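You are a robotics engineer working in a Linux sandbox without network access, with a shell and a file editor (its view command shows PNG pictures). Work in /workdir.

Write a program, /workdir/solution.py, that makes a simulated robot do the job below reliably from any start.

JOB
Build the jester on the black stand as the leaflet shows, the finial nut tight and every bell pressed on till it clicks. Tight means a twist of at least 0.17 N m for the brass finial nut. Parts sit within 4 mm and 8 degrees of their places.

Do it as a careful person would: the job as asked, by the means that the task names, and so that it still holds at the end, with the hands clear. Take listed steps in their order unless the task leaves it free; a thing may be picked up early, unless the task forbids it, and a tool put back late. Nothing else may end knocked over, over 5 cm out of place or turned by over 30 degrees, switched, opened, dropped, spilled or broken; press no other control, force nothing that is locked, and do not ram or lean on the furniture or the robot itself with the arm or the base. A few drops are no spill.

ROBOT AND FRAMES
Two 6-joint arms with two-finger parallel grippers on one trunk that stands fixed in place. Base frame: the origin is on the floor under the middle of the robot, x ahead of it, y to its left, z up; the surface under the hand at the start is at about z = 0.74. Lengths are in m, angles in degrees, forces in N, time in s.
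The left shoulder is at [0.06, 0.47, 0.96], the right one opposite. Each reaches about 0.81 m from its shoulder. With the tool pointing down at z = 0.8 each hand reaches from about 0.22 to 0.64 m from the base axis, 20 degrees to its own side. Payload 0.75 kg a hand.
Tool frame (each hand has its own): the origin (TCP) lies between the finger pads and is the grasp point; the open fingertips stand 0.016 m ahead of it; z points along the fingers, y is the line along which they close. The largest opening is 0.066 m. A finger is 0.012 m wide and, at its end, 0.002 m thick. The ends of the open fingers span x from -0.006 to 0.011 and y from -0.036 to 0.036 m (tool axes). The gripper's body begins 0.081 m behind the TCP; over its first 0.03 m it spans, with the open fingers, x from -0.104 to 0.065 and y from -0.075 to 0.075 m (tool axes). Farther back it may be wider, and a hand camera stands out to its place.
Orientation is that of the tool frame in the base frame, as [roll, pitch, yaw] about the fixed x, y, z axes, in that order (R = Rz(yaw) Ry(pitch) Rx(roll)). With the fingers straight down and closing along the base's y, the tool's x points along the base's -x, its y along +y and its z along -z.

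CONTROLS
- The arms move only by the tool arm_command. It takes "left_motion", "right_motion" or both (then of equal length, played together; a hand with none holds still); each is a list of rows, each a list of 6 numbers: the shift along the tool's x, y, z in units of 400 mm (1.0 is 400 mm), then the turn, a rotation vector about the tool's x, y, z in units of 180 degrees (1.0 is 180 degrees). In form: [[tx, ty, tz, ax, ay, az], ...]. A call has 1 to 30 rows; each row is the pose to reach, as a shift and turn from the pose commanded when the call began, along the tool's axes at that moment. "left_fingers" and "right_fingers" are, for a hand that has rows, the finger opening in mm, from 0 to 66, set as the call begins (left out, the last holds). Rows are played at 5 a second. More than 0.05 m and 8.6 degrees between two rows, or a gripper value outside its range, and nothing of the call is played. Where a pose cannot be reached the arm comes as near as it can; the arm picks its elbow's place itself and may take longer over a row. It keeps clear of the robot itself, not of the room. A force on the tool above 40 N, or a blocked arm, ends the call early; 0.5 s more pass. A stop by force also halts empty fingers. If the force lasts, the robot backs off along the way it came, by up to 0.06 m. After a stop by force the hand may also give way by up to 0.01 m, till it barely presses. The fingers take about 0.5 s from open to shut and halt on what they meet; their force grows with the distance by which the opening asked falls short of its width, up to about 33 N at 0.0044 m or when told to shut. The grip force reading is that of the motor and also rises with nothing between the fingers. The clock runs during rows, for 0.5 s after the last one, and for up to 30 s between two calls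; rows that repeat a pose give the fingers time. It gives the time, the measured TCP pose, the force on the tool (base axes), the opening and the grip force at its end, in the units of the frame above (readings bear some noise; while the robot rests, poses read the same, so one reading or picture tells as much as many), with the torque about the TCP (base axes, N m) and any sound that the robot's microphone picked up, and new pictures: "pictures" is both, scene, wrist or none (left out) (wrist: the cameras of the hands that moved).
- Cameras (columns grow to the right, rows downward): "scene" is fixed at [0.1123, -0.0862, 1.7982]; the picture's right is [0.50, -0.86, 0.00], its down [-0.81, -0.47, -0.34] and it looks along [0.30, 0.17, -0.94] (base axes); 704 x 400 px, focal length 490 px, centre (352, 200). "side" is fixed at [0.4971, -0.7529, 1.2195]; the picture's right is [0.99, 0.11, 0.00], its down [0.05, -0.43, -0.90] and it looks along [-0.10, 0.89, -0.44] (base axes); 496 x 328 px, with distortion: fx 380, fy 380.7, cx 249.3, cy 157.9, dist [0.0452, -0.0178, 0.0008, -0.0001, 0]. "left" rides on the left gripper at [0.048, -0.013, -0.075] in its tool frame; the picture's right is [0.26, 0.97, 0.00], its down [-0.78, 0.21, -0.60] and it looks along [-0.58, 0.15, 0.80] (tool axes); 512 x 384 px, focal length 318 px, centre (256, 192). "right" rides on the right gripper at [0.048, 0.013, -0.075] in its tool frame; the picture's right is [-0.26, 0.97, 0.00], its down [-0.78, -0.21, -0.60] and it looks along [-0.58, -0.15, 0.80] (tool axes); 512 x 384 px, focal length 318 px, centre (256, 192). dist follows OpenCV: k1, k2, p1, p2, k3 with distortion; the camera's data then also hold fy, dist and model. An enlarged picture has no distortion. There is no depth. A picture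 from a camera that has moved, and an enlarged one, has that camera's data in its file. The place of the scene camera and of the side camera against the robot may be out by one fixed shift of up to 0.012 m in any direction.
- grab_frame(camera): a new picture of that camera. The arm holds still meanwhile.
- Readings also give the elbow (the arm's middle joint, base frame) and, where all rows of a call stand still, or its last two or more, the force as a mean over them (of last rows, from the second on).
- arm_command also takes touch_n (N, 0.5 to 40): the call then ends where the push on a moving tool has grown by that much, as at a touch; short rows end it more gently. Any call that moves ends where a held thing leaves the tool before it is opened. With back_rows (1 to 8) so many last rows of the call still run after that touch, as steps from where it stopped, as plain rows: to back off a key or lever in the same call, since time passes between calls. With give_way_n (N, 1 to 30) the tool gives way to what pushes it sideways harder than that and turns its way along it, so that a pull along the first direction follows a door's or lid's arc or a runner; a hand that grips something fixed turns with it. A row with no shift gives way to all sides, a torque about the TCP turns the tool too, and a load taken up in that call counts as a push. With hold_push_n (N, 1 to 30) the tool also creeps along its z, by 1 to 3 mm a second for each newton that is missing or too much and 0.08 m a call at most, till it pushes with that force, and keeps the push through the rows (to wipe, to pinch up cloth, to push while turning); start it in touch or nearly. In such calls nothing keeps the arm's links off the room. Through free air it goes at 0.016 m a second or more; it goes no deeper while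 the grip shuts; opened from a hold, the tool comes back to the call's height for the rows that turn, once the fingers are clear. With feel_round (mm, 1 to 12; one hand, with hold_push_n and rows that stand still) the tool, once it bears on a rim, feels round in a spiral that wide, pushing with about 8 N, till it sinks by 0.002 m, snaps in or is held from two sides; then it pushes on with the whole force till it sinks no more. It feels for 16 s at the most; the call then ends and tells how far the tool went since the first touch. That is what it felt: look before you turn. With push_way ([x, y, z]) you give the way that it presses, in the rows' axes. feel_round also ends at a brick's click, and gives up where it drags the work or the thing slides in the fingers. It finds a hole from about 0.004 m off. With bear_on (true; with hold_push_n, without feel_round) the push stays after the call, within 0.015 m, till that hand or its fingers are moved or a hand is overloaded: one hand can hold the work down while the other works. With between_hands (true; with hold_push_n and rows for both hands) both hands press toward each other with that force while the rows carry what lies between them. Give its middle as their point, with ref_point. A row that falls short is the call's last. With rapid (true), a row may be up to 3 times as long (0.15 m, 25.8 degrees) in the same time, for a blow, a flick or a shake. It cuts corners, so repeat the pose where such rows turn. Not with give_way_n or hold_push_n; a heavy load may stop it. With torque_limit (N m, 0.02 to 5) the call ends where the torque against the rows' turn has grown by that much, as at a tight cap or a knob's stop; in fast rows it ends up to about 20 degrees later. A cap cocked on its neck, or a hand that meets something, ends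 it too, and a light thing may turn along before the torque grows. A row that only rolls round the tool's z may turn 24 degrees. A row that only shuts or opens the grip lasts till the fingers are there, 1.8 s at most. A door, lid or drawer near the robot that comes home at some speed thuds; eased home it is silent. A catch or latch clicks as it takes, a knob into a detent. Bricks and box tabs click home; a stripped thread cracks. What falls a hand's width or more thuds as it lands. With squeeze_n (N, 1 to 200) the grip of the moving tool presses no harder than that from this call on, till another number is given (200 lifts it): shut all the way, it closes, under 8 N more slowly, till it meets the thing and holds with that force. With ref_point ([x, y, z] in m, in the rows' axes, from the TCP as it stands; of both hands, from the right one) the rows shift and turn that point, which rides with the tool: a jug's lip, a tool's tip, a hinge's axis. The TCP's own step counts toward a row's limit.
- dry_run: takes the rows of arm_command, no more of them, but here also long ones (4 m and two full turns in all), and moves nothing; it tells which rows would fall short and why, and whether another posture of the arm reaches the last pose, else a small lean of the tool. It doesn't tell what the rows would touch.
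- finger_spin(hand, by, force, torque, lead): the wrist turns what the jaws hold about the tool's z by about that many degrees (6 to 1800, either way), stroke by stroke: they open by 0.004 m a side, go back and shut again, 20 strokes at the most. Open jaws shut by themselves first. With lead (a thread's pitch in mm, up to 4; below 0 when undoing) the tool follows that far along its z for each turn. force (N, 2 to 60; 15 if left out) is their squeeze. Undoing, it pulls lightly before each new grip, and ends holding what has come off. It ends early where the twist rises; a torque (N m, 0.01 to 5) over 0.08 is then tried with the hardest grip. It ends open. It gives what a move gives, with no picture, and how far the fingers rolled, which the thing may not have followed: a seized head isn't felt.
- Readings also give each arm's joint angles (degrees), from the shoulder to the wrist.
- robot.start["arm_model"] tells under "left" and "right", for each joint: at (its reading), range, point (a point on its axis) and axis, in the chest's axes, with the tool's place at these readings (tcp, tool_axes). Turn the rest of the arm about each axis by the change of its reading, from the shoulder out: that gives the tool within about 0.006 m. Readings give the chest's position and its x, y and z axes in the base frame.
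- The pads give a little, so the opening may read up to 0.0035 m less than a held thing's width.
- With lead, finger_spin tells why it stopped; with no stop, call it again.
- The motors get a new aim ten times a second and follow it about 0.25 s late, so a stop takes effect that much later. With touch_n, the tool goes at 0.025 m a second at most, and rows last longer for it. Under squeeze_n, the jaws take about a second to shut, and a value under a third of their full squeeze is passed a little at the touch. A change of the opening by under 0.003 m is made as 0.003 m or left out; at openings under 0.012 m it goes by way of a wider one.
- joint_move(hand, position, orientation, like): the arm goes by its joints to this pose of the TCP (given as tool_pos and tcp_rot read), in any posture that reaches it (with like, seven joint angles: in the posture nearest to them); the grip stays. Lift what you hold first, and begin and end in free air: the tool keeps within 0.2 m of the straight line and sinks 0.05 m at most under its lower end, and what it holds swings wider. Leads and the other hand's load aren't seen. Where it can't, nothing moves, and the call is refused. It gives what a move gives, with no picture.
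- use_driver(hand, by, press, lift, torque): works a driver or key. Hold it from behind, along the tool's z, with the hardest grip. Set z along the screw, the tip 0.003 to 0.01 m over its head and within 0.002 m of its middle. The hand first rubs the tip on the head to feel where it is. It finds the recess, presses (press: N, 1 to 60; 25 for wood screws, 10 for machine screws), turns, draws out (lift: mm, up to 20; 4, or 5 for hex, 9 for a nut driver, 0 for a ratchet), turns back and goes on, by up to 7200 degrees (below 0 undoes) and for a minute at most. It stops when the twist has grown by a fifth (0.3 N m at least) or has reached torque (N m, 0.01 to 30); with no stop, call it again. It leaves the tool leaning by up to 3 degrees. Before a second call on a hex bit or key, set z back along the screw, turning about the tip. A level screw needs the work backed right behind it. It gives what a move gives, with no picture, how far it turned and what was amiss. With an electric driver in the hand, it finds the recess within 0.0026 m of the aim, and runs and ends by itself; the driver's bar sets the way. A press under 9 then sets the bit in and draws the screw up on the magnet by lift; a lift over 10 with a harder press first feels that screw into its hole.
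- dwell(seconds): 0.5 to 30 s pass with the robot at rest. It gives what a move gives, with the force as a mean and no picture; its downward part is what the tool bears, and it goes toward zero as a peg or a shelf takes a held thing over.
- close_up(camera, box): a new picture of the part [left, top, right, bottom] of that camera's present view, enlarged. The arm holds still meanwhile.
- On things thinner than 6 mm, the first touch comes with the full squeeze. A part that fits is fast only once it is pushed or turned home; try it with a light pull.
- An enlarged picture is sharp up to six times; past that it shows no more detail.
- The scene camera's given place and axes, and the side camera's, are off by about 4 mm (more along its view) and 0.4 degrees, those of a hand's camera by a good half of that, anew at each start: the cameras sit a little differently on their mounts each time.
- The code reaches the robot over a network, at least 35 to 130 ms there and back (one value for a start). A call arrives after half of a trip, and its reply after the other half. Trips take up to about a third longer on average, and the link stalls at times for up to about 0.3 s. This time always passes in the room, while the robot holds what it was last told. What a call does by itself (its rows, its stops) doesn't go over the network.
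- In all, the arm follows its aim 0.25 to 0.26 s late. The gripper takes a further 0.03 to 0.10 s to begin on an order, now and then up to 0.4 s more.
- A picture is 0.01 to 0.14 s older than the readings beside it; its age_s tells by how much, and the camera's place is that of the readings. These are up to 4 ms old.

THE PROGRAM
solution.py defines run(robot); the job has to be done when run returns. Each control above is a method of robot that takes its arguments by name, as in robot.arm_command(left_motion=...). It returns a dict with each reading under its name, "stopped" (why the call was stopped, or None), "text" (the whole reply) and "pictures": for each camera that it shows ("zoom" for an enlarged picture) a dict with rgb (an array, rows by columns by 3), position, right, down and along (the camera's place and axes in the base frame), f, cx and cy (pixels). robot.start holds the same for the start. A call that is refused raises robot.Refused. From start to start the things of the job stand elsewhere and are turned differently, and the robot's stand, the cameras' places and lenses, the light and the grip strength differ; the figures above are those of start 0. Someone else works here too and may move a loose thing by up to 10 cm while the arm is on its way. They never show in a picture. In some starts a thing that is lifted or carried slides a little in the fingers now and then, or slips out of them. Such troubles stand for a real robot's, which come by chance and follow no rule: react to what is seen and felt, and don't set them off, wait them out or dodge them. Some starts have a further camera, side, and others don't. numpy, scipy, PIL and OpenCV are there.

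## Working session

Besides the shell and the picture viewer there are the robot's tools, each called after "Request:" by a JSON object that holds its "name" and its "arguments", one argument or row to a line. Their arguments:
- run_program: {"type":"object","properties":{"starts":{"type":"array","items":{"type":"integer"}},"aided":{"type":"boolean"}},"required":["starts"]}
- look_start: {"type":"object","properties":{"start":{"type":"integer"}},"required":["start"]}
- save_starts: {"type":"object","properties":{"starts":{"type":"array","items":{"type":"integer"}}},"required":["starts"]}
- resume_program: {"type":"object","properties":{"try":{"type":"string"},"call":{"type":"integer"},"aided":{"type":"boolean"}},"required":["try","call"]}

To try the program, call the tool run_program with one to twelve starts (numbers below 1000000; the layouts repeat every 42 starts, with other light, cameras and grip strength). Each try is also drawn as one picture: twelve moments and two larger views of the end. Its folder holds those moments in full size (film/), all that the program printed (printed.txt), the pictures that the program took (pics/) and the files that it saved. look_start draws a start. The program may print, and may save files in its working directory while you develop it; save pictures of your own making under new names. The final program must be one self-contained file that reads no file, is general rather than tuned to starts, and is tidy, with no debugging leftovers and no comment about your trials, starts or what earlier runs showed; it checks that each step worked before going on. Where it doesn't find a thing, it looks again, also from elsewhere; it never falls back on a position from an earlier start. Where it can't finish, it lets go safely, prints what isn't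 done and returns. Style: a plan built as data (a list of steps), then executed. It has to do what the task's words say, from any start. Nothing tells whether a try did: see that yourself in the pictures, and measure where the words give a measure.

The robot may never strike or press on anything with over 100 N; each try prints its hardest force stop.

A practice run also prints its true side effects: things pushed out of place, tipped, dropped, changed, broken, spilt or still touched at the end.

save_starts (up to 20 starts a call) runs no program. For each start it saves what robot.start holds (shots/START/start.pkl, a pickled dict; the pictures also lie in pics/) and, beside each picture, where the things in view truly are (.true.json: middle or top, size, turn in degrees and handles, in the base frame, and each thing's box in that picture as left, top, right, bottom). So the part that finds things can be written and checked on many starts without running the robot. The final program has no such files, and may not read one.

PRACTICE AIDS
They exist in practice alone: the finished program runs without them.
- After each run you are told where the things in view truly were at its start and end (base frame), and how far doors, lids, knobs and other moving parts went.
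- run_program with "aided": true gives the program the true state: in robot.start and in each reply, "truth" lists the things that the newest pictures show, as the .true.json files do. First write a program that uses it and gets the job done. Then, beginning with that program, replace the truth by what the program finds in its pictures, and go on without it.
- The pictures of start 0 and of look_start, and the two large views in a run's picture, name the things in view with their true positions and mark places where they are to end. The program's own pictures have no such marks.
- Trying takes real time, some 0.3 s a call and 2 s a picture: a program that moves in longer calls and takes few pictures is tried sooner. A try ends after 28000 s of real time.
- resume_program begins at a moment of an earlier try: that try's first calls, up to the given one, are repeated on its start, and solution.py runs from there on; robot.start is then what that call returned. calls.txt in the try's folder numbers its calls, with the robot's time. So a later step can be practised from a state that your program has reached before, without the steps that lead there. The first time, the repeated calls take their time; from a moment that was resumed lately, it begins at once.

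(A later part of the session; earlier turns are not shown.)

```bash
cd /workdir && cat src/n_plan.py src/f_arm.py src/j_survey.py
```

```text
# ---------------------------------------------------------------- the plan

@dataclass
class Place:
    """A seat for a kind of thing in its host's frame; entry: the height over it at which the two first meet."""
    kind: Kind
    host: Kind
    seat: np.ndarray
    entry: float
    fasten: object = slide_home

    @property
    def tip(self):
        """The point of the thing that meets its host first."""
        return -TENON * MM * Z * (self.kind in HORNS)

    @property
    def mouth(self):
        """The point of the host that the tip meets."""
        return carry(self.seat, self.tip + self.entry * Z)

    @property
    def rise(self):
        return self.entry + 0.018

    @property
    def turns(self):
        return self.seat @ spins(max(self.kind.symmetry, STAND.symmetry * (self.host is STAND)))


@dataclass
class Step:
    words: str
    action: object
    places: list


def on_post(kind, height):
    return [Place(kind, STAND, shift(height * MM * Z), (POST_TOP - height) * MM)]


def loose(bench, kind, place):
    """A loose thing of a kind: the one that is at the place already, or else the handiest."""
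    if bench.misses(kind):
        look_for(bench, kind)
    return min((thing for thing in bench.those(kind) if not thing.host), key=lambda thing: (
        norm(origin(thing.pose) - place) > 0.015,
        thing.tries + norm(thing.middle - bench.nearest_arm(thing.middle).chain.shoulder)))


def measure_stand(bench):
    """Finds out how the square post is turned."""
    stand = loose(bench, STAND, origin(bench.mat))
    try:
        sight_host(bench, bench.nearest_arm(stand.middle), stand, 0.14 * Z)
    except Setback:
        bench.forget(stand)


def fell_into_place(bench, place, host):
    """Looks whether a thing that was lost over its place is there; tells whether that leaves nothing to do."""
    seat = origin(host.pose @ place.seat)
    lost = [thing for thing in bench.phantoms if thing.kind is place.kind and norm((origin(thing.pose) - seat)[:2]) < 0.04]
    if lost and bench.misses(place.kind) and is_seated(bench, bench.nearest_arm(seat), lost[-1], host, place.seat):
        bench.phantoms.remove(lost[-1])
        bench.things.append(Thing(place.kind, lost[-1].pose, None if place.fasten is click_on else host))
        return place.fasten is not click_on
    return False


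def fit_one(bench, place, host):
    """Fetches one thing, fastens it in its place and makes sure that it is there."""
    if fell_into_place(bench, place, host):
        return
    thing = loose(bench, place.kind, origin(host.pose @ place.seat))
    thing.tries += 1
    arm = fetch(bench, thing, host.pose @ place.turns, place.rise, lambda arm: sight_host(bench, arm, host, place.mouth))
    guide = Guide(bench, arm, place, host)
    guide.line_up()
    place.fasten(guide)
    arm.ease()
    let_go(arm)
    if thing.kind is HEAD:
        host.pose = guide.seat @ inverse(place.seat)
    thing.pose = host.pose @ place.seat
    if place.fasten is not click_on and not is_seated(bench, arm, thing, host, place.seat):
        raise Setback('the %s is not in its place' % thing.kind.name)
    thing.host = host


PLAN = [
    Step('put the ruff on the post', fit_one, on_post(RUFF, 38)),
    Step('press the silver bells on the ruff', fit_one,
         [Place(SILVER_BELL, RUFF, shift(at * MM), PIN_LENGTH * MM, click_on) for at in RUFF_PINS]),
    Step('put the frill on the post', fit_one, on_post(FRILL, 54)),
    Step('put the head on the post', fit_one, on_post(HEAD, 67)),
    Step('put the crown on the post', fit_one, on_post(CROWN, 123)),
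    Step('set the nut on the thread', fit_one, [Place(NUT, CROWN, shift(28 * MM * Z), 5 * MM)]),
    Step('screw the nut tight', screw_tight, [Place(NUT, CROWN, shift(22 * MM * Z), 6 * MM)]),
    Step('stand the horns in the crown', fit_one,
         [Place(kind, CROWN, spin @ shift(CROWN_HOLE * MM), TENON * MM) for kind, spin in zip(HORNS * 2, spins(4))]),
    Step('press the gold bells on the horns', fit_one,
         [Place(GOLD_BELL, horn, shift(HORN_PIN * MM), PIN_LENGTH * MM, click_on) for horn in HORNS]),
]


def free_hands(bench):
    """After a setback: backs off, and sets down what is still held."""
    for arm in sorted(bench.arms, key=lambda arm: bool(arm.held)):
        arm.fingers(0 if arm.held else None)
        if arm.held and arm.width < 3 * MM:
            thing, arm.held = arm.held, None
            bench.forget(thing)
        if arm.held:
            arm.glide(shift(lift_for(bench, arm.held) * Z) @ arm.pose)
            with contextlib.suppress(Setback):
                check_grip(bench, arm)
            set_down(bench, arm)
        elif Room(bench, arm).clearance(arm.q, arm.width) < 0.012:
            let_go(arm)
        arm.take_aim()


def persist(bench, action, *arguments, tries=7):
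    """Does something, starting afresh after each setback; tells whether it got done."""
    for bench.setbacks in range(tries):
        try:
            action(bench, *arguments)
            return True
        except (Setback, bench.robot.Refused) as setback:
            print('Setback:', setback)
        for _ in range(3):
            try:
                free_hands(bench)
                break
            except (Setback, bench.robot.Refused) as setback:
                print('Setback:', setback)
    return False


def carry_out(bench, step):
    """Fills a step's places, the farthest first, as the nearer things would be in the way."""
    shoulder = bench.nearest_arm(bench.those(STAND)[0].middle).chain.shoulder
    jobs = [(place, host) for place in step.places for host in bench.those(place.host)]
    jobs.sort(key=lambda job: -norm(origin(job[1].pose @ job[0].seat) - shoulder))
    return all(persist(bench, step.action, *job) for job in jobs)


def run(robot):
    bench, to_do = Bench(robot), list(PLAN)
    if persist(bench, survey, tries=2) and persist(bench, measure_stand):
        while to_do and carry_out(bench, to_do[0]):
            print('Done:', to_do.pop(0).words)
    for arm in bench.arms:
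        persist(bench, Bench.park, arm, tries=2)
    for step in to_do:
        print('Not done:', step.words)


# ---------------------------------------------------------------- driving an arm

STIFFNESS = np.array([160, 250, 230, 75, 75, 10])
LEARNING = np.array([0.45, 0.6, 0.6, 0.4, 0.4, 0.3])
LARGEST_BIAS = np.array([0.2, 1.2, 1, 0.45, 0.45, 0.45]) * DEG


class Arm:
    """Moves one arm along joint paths, making up for the friction in its joints."""

    def __init__(self, robot, side):
        self.robot, self.side = robot, side
        start = robot.start
        mount = inverse(self.read_pose(start)) @ stated_pose(start['pictures'][side])
        self.chain = Chain(start['arm_model'][side], np.round(start['chest position'], 3), mount)
        self.held = self.grip = None
        self.heard = ''
        self.note(start)
        self.aim = self.q
        self.lag = np.zeros(6)
        self.bias = np.zeros((2, 6))
        self.forward = np.ones(6, int)
        self.gain = np.ones(3)
        self.sightings = []

    def read_pose(self, reply):
        angles = Rotation.from_euler('xyz', reply[self.side + '_tcp_rot'], degrees=True)
        return frame(angles.as_rotvec(), reply[self.side + '_tool_pos'])

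    def note(self, reply):
        self.reply = reply
        self.q = self.chain.read_joints(self.read_pose(reply))
        self.width = reply[self.side + '_gripper_width']
        self.force = np.array(reply.get(self.side + '_mean force', reply[self.side + '_force']))
        self.wrench = np.r_[self.force, reply[self.side + '_torque']]
        self.heard += str(reply.get('heard', ''))
        if self.held:
            self.held.pose = self.pose @ self.grip

    @property
    def pose(self):
        return self.chain.tool(self.q)

    @property
    def clicked(self):
        return 'snap' in self.heard or 'click' in self.heard

    def take_aim(self):
        """Commands the aim outright: rows only add to the commanded pose, which a row that falls short changes."""
        pose = self.chain.tool(self.aim, true=False)
        self.note(self.robot.joint_move(
            hand=self.side, position=origin(pose).tolist(), like=self.reply[self.side + '_joint angles'],
            orientation=Rotation.from_matrix(pose[:3, :3]).as_euler('xyz', degrees=True).tolist()))

    def play(self, aims, opening=None, **options):
        """Sends joint aims as rows."""
        aims = self.paced([self.aim] + list(aims), 0.045, 8 * DEG)
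        if opening is not None:
            options[self.side + '_fingers'] = float(np.clip(opening / MM, 0, 66))
        for first in range(0, len(aims), 30):
            batch = aims[first:first + 30]
            moves = inverse(self.chain.tool(self.aim, true=False)) @ self.chain.tool(batch, true=False)
            options[self.side + '_motion'] = np.hstack([origin(moves) / 0.4, rotvec_of(moves) / np.pi]).tolist()
            self.note(self.robot.arm_command(**options))
            self.aim = batch[-1]
            if self.reply['stopped']:
                self.aim, self.lag = self.q, np.zeros(6)
                raise Setback('the %s arm was stopped: %s' % (self.side, self.reply['stopped']))

    def paced(self, path, length, angle):
        """The path after its first point, in steps no longer than given."""
        steps = []
        for a, b in zip(path, path[1:]):
            poses = self.chain.tool(np.linspace(a, b, 9))
            pieces = 8 * gap(poses[:-1], poses[1:])
            count = max(norm(pieces[:, :3], axis=1).max() / length, norm(pieces[:, 3:], axis=1).max() / angle,
                        abs(b - a).max() / angle)
            steps.extend(np.linspace(a, b, int(count) + 2)[1:])
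        return np.array(steps)

    def dead_band(self, q):
        """How far the aim leads each joint when it turns backward, and when it turns forward."""
        frames = self.chain.frames(q)
        load = norm(((origin(frames[3]) + origin(frames[6])) / 2 - self.chain.shoulder)[:2])
        return np.array([[-0.16, -0.9 - 3.1 * load, -0.75, -0.2, -0.18, -0.2],
                         [0.16, -0.17, -0.05, 0.2, 0.18, 0.2]]) * DEG + self.bias

    @property
    def goal(self):
        """The joint angles last asked for."""
        return self.aim - self.lag

    def load(self, point, forces):
        """How far the aim has to lead the joints for a point of the tool to exert these forces."""
        return forces @ self.chain.jacobian(self.q, point)[:3] / STIFFNESS

    def led(self, path, load=0.):
        """Aims that make the joints follow the path in spite of their friction, and not creep where they rest."""
        aims, last, rested = [], self.goal, 0
        for q in path:
            rested, band = np.where(abs(q - last) > 1e-5, 0, rested + 1), self.dead_band(q) + load
            self.forward = np.where(rested, self.forward, q > last)
            self.lag = np.select([rested == 0, rested > 3], [band[self.forward, range(6)], band.mean(0)], self.lag)
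            aims.append(q + self.lag)
            last = q
        return aims

    def follow(self, path, pace=0.04, **options):
        """Goes through the joint angles of the path, slowing down at each."""
        steps, last = [], self.goal
        for q in path:
            leg = np.r_[[last], self.paced([last, q], pace, 7 * DEG)]
            steps += list(leg[1:-1]) + [q + share * (leg[-2] - q) for share in (0.4, 0.1, 0)]
            last = q
        return self.play(self.led(steps + [last] * 2), **options)

    def line(self, end, count=4):
        """Joint angles along the straight way from the pose last asked for, as far as the joints allow."""
        start = self.chain.tool(self.goal)
        path = self.chain.joints(nudged(start, np.linspace(0, 1, count + 1)[1:, None] * gap(start, end)))
        return np.clip(path, JOINT_LIMITS[0] - 4 * DEG, JOINT_LIMITS[1] + 4 * DEG)

    def glide(self, end, pace=0.005, **options):
        path = self.line(end, int(norm(origin(end - self.chain.tool(self.goal))) / pace) + 2)
        easing = [path[-1] + share * (path[-2] - path[-1]) for share in (0.4, 0.1, 0)]
        return self.play(self.led(list(path[:-1]) + easing), **options)

    def slide(self, by, pace=0.005, **options):
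        return self.glide(shift(by) @ self.chain.tool(self.goal), pace, **options)

    def fingers(self, opening, rows=4, **options):
        """Stays where it is, pushing on nothing, and sets the fingers."""
        self.lag = self.dead_band(self.q).mean(0)
        self.play([self.q + self.lag] * rows, opening, **options)

    def ease(self):
        self.fingers(None, 2)

    def exert(self, q, point, forces):
        """Aims so far beyond a posture that a point of the tool, if held there, exerts these forces in turn."""
        lags = self.dead_band(q)[self.forward, range(6)] + self.load(point, forces)
        self.lag = lags[-1]
        self.play(q + lags)

    def learn(self, q):
        """Corrects the dead band by how far the free arm has stopped from a posture."""
        self.bias[self.forward, range(6)] += np.clip(LEARNING * (q - self.q), -0.3 * DEG, 0.3 * DEG)
        self.bias = np.clip(self.bias, -LARGEST_BIAS, LARGEST_BIAS)

    def settle(self, pose, way, point=FINGERTIP, within=0.4 * MM, tries=5):
        """Closes in on a pose, each joint turning as it will further along the way, till a point is in line."""
        q, onward = self.chain.joints(shift([0 * way, 8 * MM * way]) @ pose)
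        if leeway(q) < -4 * DEG:
            raise Setback('the %s arm does not reach there' % self.side)
        least = np.array([0.3, 0.3, 0.4, 0.7, 0.7, 0.8]) * DEG
        run_up = np.where(onward < q - 1e-6, -1, 1) * np.maximum(abs(onward - q), least)
        for _ in range(tries):
            start = list(self.paced([self.goal, q - 1.3 * run_up], 0.008, 4 * DEG))
            self.play(self.led(start + [q - run_up * share for share in (1.3, 1, 0.6, 0.3, 0.12, 0.03, 0, 0)]))
            self.learn(q)
            miss = carry(self.pose, point) - carry(pose, point)
            if norm(np.cross(miss, way)) < within and abs(miss @ way) < 3 * within:
                break
        return miss

    def bodies(self, q=None, width=None):
        """The shapes of the fingers, the palm and the forearm, each with its pose."""
        frames = self.chain.frames(self.q if q is None else q)
        half = (self.width if width is None else width) / 2
        return ([(FINGERS[side], frames[6] @ shift(side * half * Y)) for side in FINGERS]
                + [(PALM, frames[6]), (FOREARM, frames[3] @ shift(-self.chain.fore * X))])


# ---------------------------------------------------------------- looking over the bench

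OUTLOOKS = {'left': [(0, 0.2, 0), (-0.04, 0.33, 80), (0.04, 0.3, 155), (-0.05, 0.08, -80), (0.03, 0.25, -155),
                     (0.02, -0.05, 40)],
            'right': [(-0.04, -0.1, 0), (0.12, -0.2, 80), (0.05, -0.3, 155), (-0.05, -0.33, -80),
                      (-0.03, -0.17, -155), (0.12, -0.38, -40)]}


def locate_mat(bench):
    for arm in bench.arms:
        arm.take_aim()
        bench.park(arm)
    shots = [reply['pictures']['scene'] for reply in (bench.robot.start, bench.robot.grab_frame(camera='scene'))]
    between_arms = lattice(np.arange(0.36, 0.58, 0.01), np.arange(-0.2, 0.3, 0.01), [MAT_Z])
    gain = Picture(shots[1], stated_pose(shots[1])).balance(between_arms)
    bench.mat, share = find_mat([Picture(shot, stated_pose(shot), gain) for shot in shots])
    if share < 0.3:
        raise Setback('the mat is not in sight')


def calibrate(bench, arm):
    """Calibrates an arm on the mat's grid and its camera on its fingers; returns the pictures taken."""
    chain, pictures, postures = arm.chain, [], []
    for x, y, roll in OUTLOOKS[arm.side]:
        bench.overlook(arm, carry(bench.mat, [x, y, 0]), roll * DEG)
        if not pictures:
            places = lattice(np.arange(-0.14, 0.14, 0.005), np.arange(-0.38, 0.38, 0.005), [0])
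            arm.gain = arm.gain * bench.shoot(arm).balance(carry(bench.mat, places))
        pictures.append(bench.sight_grid(arm))
        postures.append(arm.q)
    if len(arm.sightings) < 4:
        raise Setback('the %s camera does not make out the grid' % arm.side)
    from_tool = [Picture(picture.data, chain.mount, arm.gain, slack=0.) for picture in pictures]
    fingers = fit(OPEN, np.eye(4), free(2 * MM, 0.25, about=origin(chain.mount)), from_tool)
    chain.fix_camera(inverse(fingers.pose) @ chain.mount)
    chain.calibrate(arm.sightings)
    for picture, q in zip(pictures, postures):
        picture.pose, picture.hands[:2] = chain.predict(q)[0], arm.bodies(q)[:2]
    bench.park(arm)
    return pictures


def survey(bench):
    locate_mat(bench)
    take_stock(bench, [picture for arm in bench.arms for picture in calibrate(bench, arm)])


def take_stock(bench, pictures):
    """Looks in the pictures for all the things that are not known."""
    search = Search(bench, pictures)
    for number, kind in enumerate(STOCK):
        if len(bench.those(kind)) == STOCK[:number].count(kind):
            search.find(kind)


def look_for(bench, kind):
    """Looks round the place where a kind of thing was last missed, then ever wider, till a loose one is known."""
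    missed = [thing.middle for thing in bench.phantoms if thing.kind is kind]
    rounds = [missed[-1] + np.c_[ring_of(0.06, 4), [0] * 4]] if missed else []
    rounds += [carry(bench.mat, lattice(xs, ys, [0])) for xs, ys in
               (([-0.07, 0.12], np.linspace(-0.4, 0.4, 6)), ([-0.1, 0.05, 0.2], np.linspace(-0.52, 0.48, 7)))]
    for points in rounds:
        pictures = []
        for number, point in enumerate(sorted(points, key=lambda point: point[1])):
            arm = bench.nearest_arm(point)
            bench.make_way_for(arm)
            bench.overlook(arm, np.r_[point[:2], MAT_Z], wrapped(2.2 * number, 5.2))
            pictures.append(bench.sight_grid(arm))
        take_stock(bench, pictures)
        if any(not thing.host for thing in bench.those(kind)):
            return
    raise Setback('no %s is in sight' % kind.name)


def inspect(bench, thing):
    """Finds out from close by just how a loose thing lies; forgets it if it is not there."""
    kind, arm, supposed = thing.kind, bench.nearest_arm(thing.middle), thing.pose
    for _ in range(3):
        before, others = thing.middle, bench.bodies(thing)
        _, pictures = bench.views(arm, thing)
        seen = best_fit(kind, [thing.pose], 4 * MM, 8, pictures, others)
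        for _ in range(1 + (kind in HORNS)):
            seen = best_fit(kind, look_alikes(kind, seen.pose), 2.5 * MM, 12, pictures, others)
        if seen.share < 0.25 * kind.clarity or kind in BELLS and bench.is_taken(carry(seen.pose, kind.shape.middle), thing):
            break
        thing.pose = seen.pose
        if seen.share > 0.62 * kind.clarity and norm(thing.middle - before) < 6 * MM:
            return
    thing.pose = supposed
    bench.forget(thing)
```

```bash
cd /workdir && cat mock.py; cat exp/trace.py; cat exp/o.py; cat b.sh; cat q5.py
```

```text
from lib import *
import lib,traceback
G=lib.__dict__
class Mock:
    class Refused(Exception): pass
    def __init__(s,B): s.B=B; s.start=B.robot.start; s.n=0; s.w=.02
    def reply(s):
        s.n+=1; return {'stopped':None}
    def pic(s,camera,key,box=None):
        s.n+=1; a=s.B.arms[camera=='right']; d=dict(s.start['pictures'][camera]); T=a.chain.tool(a.q,true=False)@a.chain.mount
        d.update(right=T[:3,0],down=T[:3,1],along=T[:3,2],position=T[:3,3]); return {'pictures':{key:d}}
    def grab_frame(s,camera): return s.pic(camera,camera)
    def close_up(s,camera,box): return s.pic(camera,'zoom')
def play(s,aims,opening=None,**o):
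    R=s.robot; R.n+=1; aims=s.paced([s.aim]+list(aims),.045,8*DEG); assert np.isfinite(aims).all(); s.aim=aims[-1]; s.q=s.aim-s.lag
    if opening is not None: s.width=min(max(opening,R.w*(opening==0)),.066)
    if s.held: s.held.pose=s.pose@s.grip
    if sys._getframe(2).f_code.co_name=='press_bell' and sys._getframe(2).f_locals['force']>10: s.heard='snap'
Arm.play=play; Arm.take_aim=lambda s:s.robot.reply()
G['fit']=lambda sh,p,*a,**k: Fit(p,np.eye(6),.7,.1)
G['best_fit']=lambda k,ps,*a: Fit(ps[0],np.eye(6),.7,.1)
G['look_alikes']=lambda k,p:[p]
G['locate_on_grid']=lambda *a:None
def wrap(n,f):
    o=G[n]
    def g(*a,**k): f(*a); return o(*a,**k)
    G[n]=g
def co(B,a,t,g,*x): B.robot.w=g.width-.002; T=t.pose@g.frame; print('\n ',a.side[0],t.kind.name,'lean %.0f'%(np.arccos(-T[2,2])/DEG),end='',flush=True)
wrap('close_on',co); wrap('set_down',lambda *a:print(' SET DOWN',end='')); wrap('hand_over',lambda *a:print(' PASS',end=''))
_tb=Guide.take_bearings
def tb(s):
    _tb(s)
    if s.height>.01:
        m=carry(s.host.pose,s.place.mouth); v=m-origin(s.arm.pose@s.arm.chain.lens); print(' put lean %.0f'%(np.arccos(-s.arm.pose[2,2])/DEG),end='')
        if s.witness: w=m-origin(s.witness.pose@s.witness.chain.lens); print(' witness az %.0f el %.0f d %.2f'%(abs(wrapped(azimuth(v)-azimuth(w)))/DEG,np.arcsin(-unit(w)[2])/DEG,norm(w)),end='')
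Guide.take_bearings=tb
_t=Turner.turn
def tt(s,a,p):
    r=_t(s,a,p)
    if np.size(a)>1: s.nut.pose=shift(-LEAD*np.ptp(a)*Z)@s.nut.pose
    return .3*(p>5)
Turner.turn=tt
def lk(s): return s.nut.pose[2,3]-s.crown.pose[2,3]-.022,0
Turner.look=lk
def fs(B,p): G['follow_face'](B,p) if 0 else None
G['follow_stand']=fs; G['survey']=G['measure_stand']=lambda B:None
import q5,q6
for k in ('Holds','Meeting','best_grasp'): setattr(q5,k,G[k])
_sd=G['set_down']
def sd(B,a,*x):
    t=a.held; _sd(B,a,*x); print(' at',(t.middle/MM).round(),q5.opts(B,t,x[0].poses,x[0].rise) if x else '',end='')
G['set_down']=sd
_ri=Setback.__init__
def si(s,*a):
    _ri(s,*a); print('\n    [',' < '.join(f'{f.name}:{f.lineno}' for f in traceback.extract_stack()[-2:-8:-1] if f.name!='g'),']',end='')
Setback.__init__=si
def go(B):
    R=Mock(B); B.robot=R; B.dice=np.random.default_rng(0); B.setbacks=0
    for a in B.arms: a.robot=R
    G['Bench']=type('B',(),{'__new__':lambda c,r:B,'park':Bench.park}); t0=time.time(); G['run'](R); print('\ncalls',R.n,'%.0fs'%(time.time()-t0)); G['Bench']=Bench
if __name__=='__main__':
    for f in sys.argv[1:]: print('=====',f); go(ck(f))
import sys
_R=[None]; _t0=time.time(); STOP=None; PROFILE=False; RESUMES={}; SHOW=True
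_print0=print
def print(*a): _print0('%4d'%_R[0].n,*a)
def _v(x): return '['+' '.join('%.1f'%v for v in x)+']'
def _name(shape): return ([k.name for k in STOCK if k.shape is shape]+['?'])[0]
_fit=fit
def fit(shape,pose,freedom,pictures,others=(),rounds=3):
    f=_fit(shape,pose,freedom,pictures,others,rounds); fr=sys._getframe(1); who=fr.f_code.co_name
    if who=='refit': who=fr.f_back.f_code.co_name
    if who=='<genexpr>' and fr.f_back.f_code.co_name=='sight_host': _sh.append((f,pose,pictures,others))
    if who in ('close_on','sight_host','is_seated','follow_host','take_bearings','align') or who.startswith('see_'):
        print('  ',who,_name(shape),'%.2f'%f.share,_v(gap(pose,f.pose)/U6),'#%d'%_k[0])
        if SHOW and who!='align': show(who+' '+_name(shape),pictures,[(shape,f.pose)],others)
    return f
_sh=[]; _sight=sight_host
def sight_host(B,a,h,m):
    _sh.clear(); p0=h.pose
    try: _sight(B,a,h,m)
    finally:
        if _sh: f,p,pics,o=max(_sh,key=lambda x:x[0].length); print('   sight',h.kind.name,'%.2f'%f.share,_v(gap(p0,f.pose)/U6),'#%d'%_k[0]); show('sight',pics,[(h.kind.shape,f.pose)],o)
_views=Bench.views
def views(s,*a,**k): r=list(_views(s,*a,**k)); s_last[:]=r; return r
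s_last=[]; Bench.views=views
_inspect=inspect
def inspect(B,t):
    m=t.middle
    try: _inspect(B,t)
    finally:
      if s_last:
        f=_fit(*t.body,free(.1*MM,0),s_last[1],B.bodies(t),1); print('   inspect',t.kind.name,'%.2f'%f.share,_v(t.middle/MM),'moved %.1f tilt %.0f'%(norm(m-t.middle)/MM,np.arccos(min(1,t.pose[2,2]))/DEG),'#%d'%_k[0]); show('inspect',s_last[1],[t.body],B.bodies(t))
_cg=fit_grip
def fit_grip(B,a,ps):
    g=a.grip; t=a.held
    try: return _cg(B,a,ps)
    finally:
        f=_fit(t.kind.shape,a.pose@a.grip,free(.1*MM,0),ps,B.bodies(t),1); d=shift(-PINCH)@a.grip@inverse(g)@shift(PINCH)
        print('   grip%d %.2f'%(len(ps),f.share),_v(gap(np.eye(4),d)/U6),'w %.1f'%(a.width/MM),'#%d'%_k[0]); show('grip',ps,[(t.kind.shape,a.pose@a.grip)],B.bodies(t))
_tb=Guide.take_bearings
def _bear(s): _tb(s); print('   bearings',_v(s.miss/MM),'slip %.0f'%(s.slip/DEG),'witness',bool(s.witness))
Guide.take_bearings=_bear
_wg=Guide.wriggle
def _wrig(s): r=_wg(s); print('    wriggle',r,_v(s.twist/DEG),_v(s.miss/MM)); return r
Guide.wriggle=_wrig
_fs=follow_stand
def follow_stand(B,ps):
    S=B.those(STAND)[0]; p=S.pose; _fs(B,ps); print('   follow_stand',_v(gap(p,S.pose)/U6),'#%d'%_k[0]); show('stand',ps,[t.body for t in B.things if t.host or t is S])
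_co=close_on
def close_on(B,a,t,g,*x):
    T=t.pose@g.frame; print('  take',a.side,t.kind.name,'cost %.1f w %.0f/%.0f lean %.0f tilt %.0f'%(g.cost,g.width/MM,g.opening/MM,np.arccos(-T[2,2])/DEG,np.arcsin(abs(T[2,1]))/DEG),_v(carry(g.frame,PINCH)/MM))
    _co(B,a,t,g,*x); print('   shut w %.1f'%(a.width/MM),_v((carry(a.grip@g.frame,FINGERTIP)-FINGERTIP)/MM))
_sink=Guide.sink
def sink(s,h,*a):
    m=s.miss; r=_sink(s,h,*a); print('   sink',_v(m/MM),'->',_v(s.miss/MM),r,'F',_v(s.arm.force),'lean %.0f'%(np.arccos(-s.arm.pose[2,2])/DEG)); return r
Guide.sink=sink
_press=Guide.press
def press(s,F): _press(s,F); print('    press',F,_v(s.miss/MM),'F',_v(s.arm.force))
Guide.press=press
def _wrap(name):
    f=globals()[name]
    def g(*a,**k): print(' ',name); return f(*a,**k)
    globals()[name]=g
for _n in ('set_down','hand_over','look_for','free_hands'): _wrap(_n)
_af=open('arms.txt','w'); _note=Arm.note
def note(s,r):
    _note(s,r)
    if _R[0] and hasattr(s,'aim'): _af.write('%d %s q %s tip %s F %s w %.1f\n'%(_R[0].n,s.side[0],'['+' '.join('%.2f'%v for v in s.q/DEG)+']',_v(carry(s.pose,FINGERTIP)/MM),_v(s.force),s.width/MM)); _af.flush()
Arm.note=note
_play=Arm.play
def play(s,*a,**k):
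    _play(s,*a,**k); _af.write('      %s goal-q %s tipgoal %s\n'%(sys._getframe(1).f_code.co_name,'['+' '.join('%.2f'%v for v in (s.goal-s.q)/DEG)+']',_v(carry(s.chain.tool(s.goal),FINGERTIP)/MM)))
Arm.play=play
class Halt(Exception): pass
MAXSET=99; _fh=free_hands; _ns=[0]
def free_hands(B):
    _ns[0]+=1
    _save(B,B.robot,'setback')
    if _ns[0]>MAXSET: raise Halt
    _fh(B)
_fo=fit_one
def fit_one(B,place,host):
    if any(t.host and t.kind is place.kind and norm(origin(t.pose-host.pose@place.seat))<.01 for t in B.things): return
    if STOP and place.kind.name.endswith(STOP): raise Halt
    print('FIT',place.kind.name,'t %.0f real %.0f'%(B.arms[0].reply['t'],time.time()-_t0)); _fo(B,place,host); B.arms[0].fingers(None,1); save(B,B.robot,place.kind.name)
_st=screw_tight
def screw_tight(B,place,host):
    if not getattr(B,'tight',0): print('SCREW t %.0f real %.0f'%(B.arms[0].reply['t'],time.time()-_t0)); _st(B,place,host); B.tight=1; B.arms[0].fingers(None,1); save(B,B.robot,'tight')
for _s in PLAN: _s.action=globals()[_s.action.__name__]
def _yaw(n): return ([t['yaw'] for t in _R[0].truth if n in t['name']]+[np.nan])[0]
_tl=Turner.look
def _look(s):
    sh=s.bench.shoot; ps=[]; s.bench.shoot=lambda *x: ps.append(sh(*x)) or ps[-1]
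    try: h,t=_tl(s)
    finally: del s.bench.shoot; show('look',ps,[s.crown.body,s.nut.body],s.bench.bodies(s.crown,s.nut))
    print('   look %.0f lean %.0f h %.2f turned %.1f yaw %.1f'%(np.ptp(s.angles)/DEG,np.arcsin(s.grasp[0,2])/DEG,h/MM,t/DEG,azimuth(s.crown.pose[:3,0])/DEG),_v(origin(s.nut.pose)/MM),'TRUE nut %.1f crown %.1f stand %.1f'%(_yaw('nut'),_yaw('crown'),_yaw('stand')),'#%d'%(_k[0]-1)); return h,t
Turner.look=_look
_tf=Turner.feel
def _feel(s,p,e): r=_tf(s,p,e); print('   feel',p,' '.join('%.0f'%(100*t) for t in r)); return r
Turner.feel=_feel
_ex=Arm.exert
def _exert(s,q,p,F):
    m=carry(s.pose,PINCH); _ex(s,q,p,F)
    if sys._getframe(1).f_code.co_name not in ('press',): print('    push',_v(F[0]),_v((carry(s.pose,PINCH)-m)/MM),'F',_v(s.force))
Arm.exert=_exert
_sv,_ms,_run,_Bench=survey,measure_stand,run,Bench
def survey(B):
    if not B.things: _sv(B); print('found',len(B.things))
def measure_stand(B):
    if not getattr(B,'measured',0): _ms(B); B.measured=1; B.arms[0].fingers(None,1); save(B,B.robot,'stand')
def resumed(robot):
    import glob
    t=robot.start['t']; n=os.getcwd().split('_start')[-1]
    dt,f=min((abs(float(open(f).read())-t),f[:-2]) for f in glob.glob(f'/workdir/runs/*_start{n}/ck_*.pkl.t'))
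    print('RESUME',f,dt); assert dt<3
    globals()['RESUME']=f; return restore(robot)
_save=save
def save(B,robot,name): _save(B,robot,name); open(f'ck_{robot.n:04d}.pkl.t','w').write(str(B.arms[0].reply['t']))
def run(robot):
    robot=_R[0]=Spy(robot)
    if robot.start['t']>0:
        B=resumed(robot); Bench.__init__=lambda s,r: s.__dict__.update({'setbacks':0,'dice':np.random.default_rng(0),**B.__dict__})
    import cProfile,pstats; pr=cProfile.Profile(time.process_time)
    if PROFILE: pr.enable()
    try: _run(robot)
    except Halt: pass
    except Exception: print(traceback.format_exc()); raise
    print('END real %.0f cpu %.0f'%(time.time()-_t0,time.process_time()))
    if PROFILE: pr.disable(); pr.dump_stats('prof')
MAXSET=10
cd /workdir; cat src/?_*.py exp/dev0.py "$@" > solution.py && python3 -c "import ast;ast.parse(open('solution.py').read())"
from lib import *
def opts(B,t,seats,rise):
    k=t.kind; t0=time.time()
    P={a:Holds(B,a,t,k.grasps,t.pose,LIFT) for a in B.arms}; Q={a:Holds(B,a,t,k.grasps,seats,rise) for a in B.arms}
    s=' '.join(n+' %.1f/%.1f'%tuple(best_grasp(*[h[a] for h in H])[0] for a in B.arms) for n,H in (('pick',[P]),('put',[Q]),('both',[P,Q])))
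    s+=' meet %.1f/%.1f'%tuple(best_grasp(P[B.other(a)],Meeting(B,t,k.grasps,Q[a]),patience=50)[0] if P[B.other(a)].costs.min()<np.inf else np.inf for a in B.arms)
    c,g=cheapest([best_grasp(Holds(B,a,t,k.makeshifts,t.pose,LIFT)) for a in B.arms]); s+=' rough %.1f %.0fs'%(c,time.time()-t0)
    return s
if __name__=='__main__':
  for f in sys.argv[1:]:
    B=ck(f); B.setbacks=0; C=B.those(CROWN)[0]; print(f,fmt(C.pose))
    for j in range(4):
        seat=C.pose@spins(4)[j]@shift(CROWN_HOLE*MM)
        if any(t.host and norm(origin(t.pose-seat))<.005 for t in B.things): continue
        for t in B.those(HORNS[j%2]):
            if not t.host: print(j,'az %.0f'%(azimuth(seat[:3,0])/DEG),(t.middle/MM).round(),opts(B,t,seat,.034),flush=True)
```

```bash
cd /workdir && cat src/b_shapes.py | sed -n 150,303p; cat src/c_chain.py | sed -n 1,50p; grep -n "def strain" -A14 src/*.py; grep -n "def leeway" -A4 src/*.py
```

```text
def horn_shape(paint):
    middles, ways, radii = horn_line(np.linspace(0, 8, 25))
    rings = middles[:, None] + radii[:, None, None] * (ring_of(1, 20) @ np.stack([np.cross(Y, ways), 0 * ways + Y], 1))
    tenon = loft([(0.01, -TENON), (square(5.6), -TENON), (square(8.1), 3 - TENON), (square(8.1), 0)], WOOD, 8)
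    bands = [loft([(0.01, low), (radius, low), (radius, high), (0.01, high)], YELLOW, 20, (x, 0))
             for x, radius, low, high in ((0, 8.4, 0, 3.45), (HORN_PIN[0], 5.45, 58.5, HORN_PIN[2]))]
    return Shape((rings * MM, paint), tenon, *bands, pin(*HORN_PIN), grain=1.5 * MM)


def stand_shape():
    foot = loft([(70, 0), (70, 12), (60, 15), (24.3, 17.3), (19.8, 29), (22, 37), (22, 38), (square(8), 38)], DARK, 48)
    post = loft([(square(8), 38), (square(8), 141), (square(5.6), 144), (0.01, 144)], YELLOW, 8)
    return Shape(foot, post, loft([(2.9, 144), (2.9, 154.4), (1.9, 156), (0.01, 156)], YELLOW, 16))


def leaflet_shape():
    """With its prop; only the foot of the page is painted, as the hands' cameras see little more."""
    sections = [(height, 0.577 * height, 155, -210, 210) for height in (0, 60, 260)]
    return Shape(bar(sections, [ANY, (ANY, ANY, WHITE, ANY), ANY, ANY]), grain=6 * MM)


def finger_shape(sides, opening=0):
    """One finger or both; only the edges of the front part are exact, so only those are kept."""
    rim = [(-1.4, 16), (8.4, 16), (20, -37.5), (28, -42), (31, -50), (24, -72), (-20, -72), (-25, -50), (-22, -37.5)]
    slot = [(2.1, -1.6), (2.2, -1.6), (9, -37.5), (11, -43), (19, -50), (19, -53), (-13, -53), (-13, -50), (-12, -37.5)]
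    inner, outer = [7, 5.75, -0.1], [26, 22.7, 1.9]
    rings = np.array([[(x, opening / 2 + np.interp(z, [-72, -37.5, 16], depths), z) for x, z in outline]
                      for outline, depths in ((rim, inner), (rim, outer), (slot, outer), (slot, inner), (rim, inner),
                                              (rim, np.add(inner, 0.01)))])
    shape = Shape(*[(rings[:, ::side] * [MM, side * MM, MM], DARK) for side in sides], grain=3 * MM)
    front = shape.points[:, 2] > -26 * MM
    shape.points, shape.runs, shape.sides, shape.marked = (
        values[front] for values in (shape.points, shape.runs, shape.sides, shape.marked))
    shape.skin = np.r_[shape.points, thinned(shape.skin, 7 * MM)]
    return shape


POST_TOP = 156
PIN_LENGTH = 4.8
TENON = 18.3
RUFF_PINS = np.c_[ring_of(57, 4, 45 * DEG), [4] * 4]
CROWN_HOLE = np.array([22, 0, 22])
HORN_PIN = np.array([38.85, 0, 60.2])
FINGERS = {side: finger_shape([side]) for side in (1, -1)}
OPEN = finger_shape((1, -1), 66.4)
FINGERTIP = np.array([3.3, 0, 16]) * MM
PALM = Shape(bar([(-101, -19, 27, -76, 76), (-74, -19, 27, -76, 76)]),
             bar([(-94, 27, 66, -26, 26), (-72, 42, 62, -26, 26)]),
             bar([(-136, -39, 14, -18, 18), (-86, -39, 14, -18, 18)]),
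             bar([(-140, -80, -39, -22, 22), (-120, -108, -39, -22, 22), (-96, -98, -90, -22, 22)]),
             loft([(1, -235), (38, -225), (38, -136), (1, -136)], DARK, 8), grain=12 * MM)
HAND = np.r_[finger_shape((1, -1), 16).skin, finger_shape((1, -1), 30).skin, PALM.skin]
FOREARM = Shape(bar([(-30, -20, 290, -35, 35), (30, -20, 290, -35, 35)]), grain=25 * MM)


# ---------------------------------------------------------------- kinds of things and how they are held

@dataclass
class Grasps:
    """Tool frames in a thing's own, each with the width held, the opening for going round it, and a cost."""
    frame: np.ndarray
    width: np.ndarray
    opening: np.ndarray
    cost: np.ndarray

    def __getitem__(self, which):
        return Grasps(self.frame[which], self.width[which], self.opening[which], self.cost[which])


@dataclass(eq=False)
class Kind:
    """clarity: the share of its edges that a good close picture shows; lean: how far it may lie tilted;
    makeshifts: grasps that only serve to get it out of an awkward place."""
    name: str
    shape: Shape
    paint: int
    symmetry: int
    clarity: float
    lean: int = 0
    grasps: Grasps = None
    makeshifts: Grasps = None


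@dataclass(eq=False)
class Thing:
    """host: the thing on which it has been fitted; lay: its pose when it was last picked up."""
    kind: Kind
    pose: np.ndarray
    host: 'Thing' = None
    lay: np.ndarray = None
    tries: int = 0

    @property
    def body(self):
        return self.kind.shape, self.pose

    @property
    def middle(self):
        return carry(self.pose, self.kind.shape.middle)


def round_grasps(width, height, floor, headings=range(0, 360, 15), lean_cost=2.5):
    """Grasps across a round body at a height, the fingertips staying above the floor (mm); then those from the side."""
    heading, pitch = lattice(headings, np.r_[np.arange(-52.5, 53, 7.5), -125, -100, -75, 75, 100, 125]).T * DEG
    from_above = abs(pitch) < 1
    beyond = np.minimum((height - floor - 5 * abs(np.sin(pitch))) / np.cos(pitch), height - floor)
    beyond = np.where(from_above, beyond, 0.6 * (height - floor)) * MM
    frames = shift(height * MM * Z) @ tool_axes(heading, pitch) @ shift(beyond[:, None] * Z - FINGERTIP)
    widths = np.full(len(frames), width * MM)
    costs = np.where(from_above, lean_cost * (pitch - 0.1) ** 2, 3)
    grasps = Grasps(frames, widths, np.minimum(widths + 10 * MM, FULLY_OPEN), costs)
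    return grasps[from_above], grasps[~from_above]


def horn_grasps(places, skews, depths, slack):
    """Across the horn at places along it, so many degrees askew, the fingertips so many mm past its middle."""
    line, _, girths = horn_line(np.linspace(0, 8, 31))
    line, girths = np.r_[line, np.outer([-3, -7, -11, -15], Z)], np.r_[girths, [4.7] * 4]
    roll, pitch, flip = lattice(range(0, 360, 12), range(-60, 61, 10), [0, 180]).T * DEG
    found = []
    for u, skew, depth in itertools.product(places, skews, depths):
        (middle,), (way,), (radius,) = horn_line([u]) if u > 0 else ([-11 * Z], [Z], [4.1])
        tips = (axes(way, Y, np.cross(way, Y), middle * MM) @ turn(X, roll) @ tool_axes(skew * DEG, pitch, flip)
                @ shift((depth - 2.5 * abs(np.sin(pitch)))[:, None] * MM * Z))
        x, y, z = np.moveaxis(carry(inverse(tips), line * MM), -1, 0) / MM
        outside = np.hypot(np.maximum(z, 0), np.maximum(abs(x) - 5 + 0.3 * np.minimum(z, 0), 0))
        bulge = abs(y) + np.sqrt(np.maximum(girths ** 2 - outside ** 2, 0)) + 0.1 * np.minimum(z + 5, 0)
        excess = np.maximum(np.where(outside < girths, bulge, 0).max(1) - radius, 0)
        costs = pitch ** 2 + 0.5 * excess + 0.08 * (u - 2.8) ** 2 + ((5 - depth) / 3) ** 2
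        columns = tips @ shift(-FINGERTIP), 0 * costs + 2 * MM * radius, 2 * MM * (radius + excess + slack), costs
        found.append([column[excess < 1.3 + 0.2 * abs(skew)] for column in columns])
    return Grasps(*map(np.concatenate, zip(*found)))


HORN_GRASPS = (horn_grasps(np.arange(0.8, 6.1, 0.75), [0], [5], 4),
               horn_grasps([-1, 0.7, 1.6, 2.5, 3.4, 4.3, 5.2, 6.1, 7], [-36, -18, 0, 18, 36], [3, 0.5], 2.2))
ROUND = 24
CLEAR_OF_NOSE = [*range(0, 91, 15), *range(180, 271, 15)]
LEAFLET = Kind('leaflet', leaflet_shape(), WHITE, 1, 0.6)
RACK = Kind('rack', Shape(bar([(z, -50, 50, -110, 110) for z in (0, 24)], WOOD), grain=3 * MM), WOOD, 2, 0.8)
STAND = Kind('stand', stand_shape(), DARK, 4, 0.62)
RUFF = Kind('ruff', ruff_shape(), PURPLE, 4, 0.36, 5, *round_grasps(30, 11, 5.5))
FRILL = Kind('frill', frill_shape(), YELLOW, 4, 0.55, 10, *round_grasps(26, 9.5, 5.2))
HEAD = Kind('head', head_shape(), WHITE, 1, 0.6, 120, *round_grasps(55.6, 31, 20, CLEAR_OF_NOSE))
CROWN = Kind('crown', crown_shape(), RED, 4, 0.4, 10, *round_grasps(59.6, 12, 4))
NUT = Kind('nut', nut_shape(), YELLOW, ROUND, 0.52, 120, *round_grasps(25, 9, 3))
SILVER_BELL = Kind('silver bell', bell_shape(9.5, 12.15, SILVER), SILVER, ROUND, 0.46, 120,
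                   *round_grasps(19, 12.2, 5.5, lean_cost=6))
GOLD_BELL = Kind('gold bell', bell_shape(8.5, 11.3, YELLOW), YELLOW, ROUND, 0.5, 120,
                 *round_grasps(17, 11.3, 5, lean_cost=6))
RED_HORN = Kind('red horn', horn_shape(RED), RED, 1, 0.6, 150, *HORN_GRASPS)
GREEN_HORN = Kind('green horn', horn_shape(GREEN), GREEN, 1, 0.52, 150, *HORN_GRASPS)
HORNS, BELLS = (RED_HORN, GREEN_HORN), (SILVER_BELL, GOLD_BELL)
STOCK = [RACK, LEAFLET, STAND, RUFF, FRILL, CROWN, HEAD, *HORNS * 2, NUT] + [GOLD_BELL] * 4 + [SILVER_BELL] * 4


# ---------------------------------------------------------------- kinematics

JOINT_AXES = np.array([Z, Y, Y, X, Y, X])
TOOL_AXES = axes(-Z, Y, X, np.zeros(3))
JOINT_LIMITS = np.array([[-170, -95, 22, -165, 14, -168], [170, 67, 170, 165, 121, 168]]) * DEG
GRACE = 3 * DEG


class Chain:
    """An arm's geometry: as its motors read it, and as it truly is once calibrated."""

    def __init__(self, model, chest, mount):
        points = np.array(model['point'])
        self.shoulder = points[1] + chest
        self.upper, self.fore = norm(points[3] - points[1]), norm(points[5] - points[3])
        self.hand = norm(model['tcp'] - points[5])
        rise = points[3] - points[1]
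        self.crook = np.arctan2(dot(np.cross(Z, rise), model['axis'][1]), rise[2]) - model['at'][1] * DEG
        self.links = np.array([shift(self.shoulder), np.eye(4),
                               shift(carry(turn(Y, self.crook), self.upper * Z)) @ turn(Y, -np.pi / 2),
                               shift(self.fore * X), np.eye(4), np.eye(4)])
        self.last_link = shift(self.hand * X) @ TOOL_AXES
        self.mount = self.true_mount = mount
        self.assume(np.zeros((7, 6)))
        doubt = np.tile([1 * MM] * 3 + [0.15 * DEG] * 3, (7, 1))
        doubt[:6, 3:] += JOINT_AXES * np.array([[1], [1], [1], [3], [3], [4]]) * DEG
        doubt[0] = [15 * MM, 15 * MM, 5 * MM, 0.5 * DEG, 0.5 * DEG, 1.5 * DEG]
        doubt[6] = [2.5 * MM] * 3 + [0.25 * DEG] * 3
        self.doubt = doubt.ravel()
        self.covariance = np.diag(self.doubt ** 2)

    def assume(self, errors):
        """Takes these shifts and turns of the six links and of the camera for the true ones."""
        flaws = frame(errors[:, 3:], errors[:, :3])
        self.errors, self.true_links, self.lens = errors, self.links @ flaws[:6], self.true_mount @ flaws[6]

    def fix_camera(self, mount):
        self.true_mount = mount
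        self.doubt[-6:] = [0.4 * MM] * 3 + [0.1 * DEG] * 3
        self.assume(np.r_[self.errors[:6], np.zeros((1, 6))])

    def frames(self, q, true=True):
        """The frame before each joint, then the tool's."""
        out, pose = [], np.eye(4)
        turns = frame(q[..., None] * JOINT_AXES)
        for k, link in enumerate(self.true_links if true else self.links):
            out.append(pose @ link)
            pose = out[k] @ turns[..., k, :, :]
src/c_chain.py:115:def strain(q, grace=0.):
src/c_chain.py-116-    """How awkward a posture is; infinite where it lies beyond the limits by more than the grace."""
src/c_chain.py-117-    cost = (42 * DEG / q[..., 2]) ** 5 + (q[..., 3] / 1.6) ** 2 + (q[..., 5] / 2.8) ** 2 + np.exp(-leeway(q) / (12 * DEG))
src/c_chain.py-118-    return np.where(leeway(q) > -grace, cost, np.inf)
src/c_chain.py:110:def leeway(q):
src/c_chain.py-111-    """How far the nearest joint is from its limit."""
src/c_chain.py-112-    return np.minimum(q - JOINT_LIMITS[0], JOINT_LIMITS[1] - q).min(-1)
src/c_chain.py-113-
src/c_chain.py-114-
```

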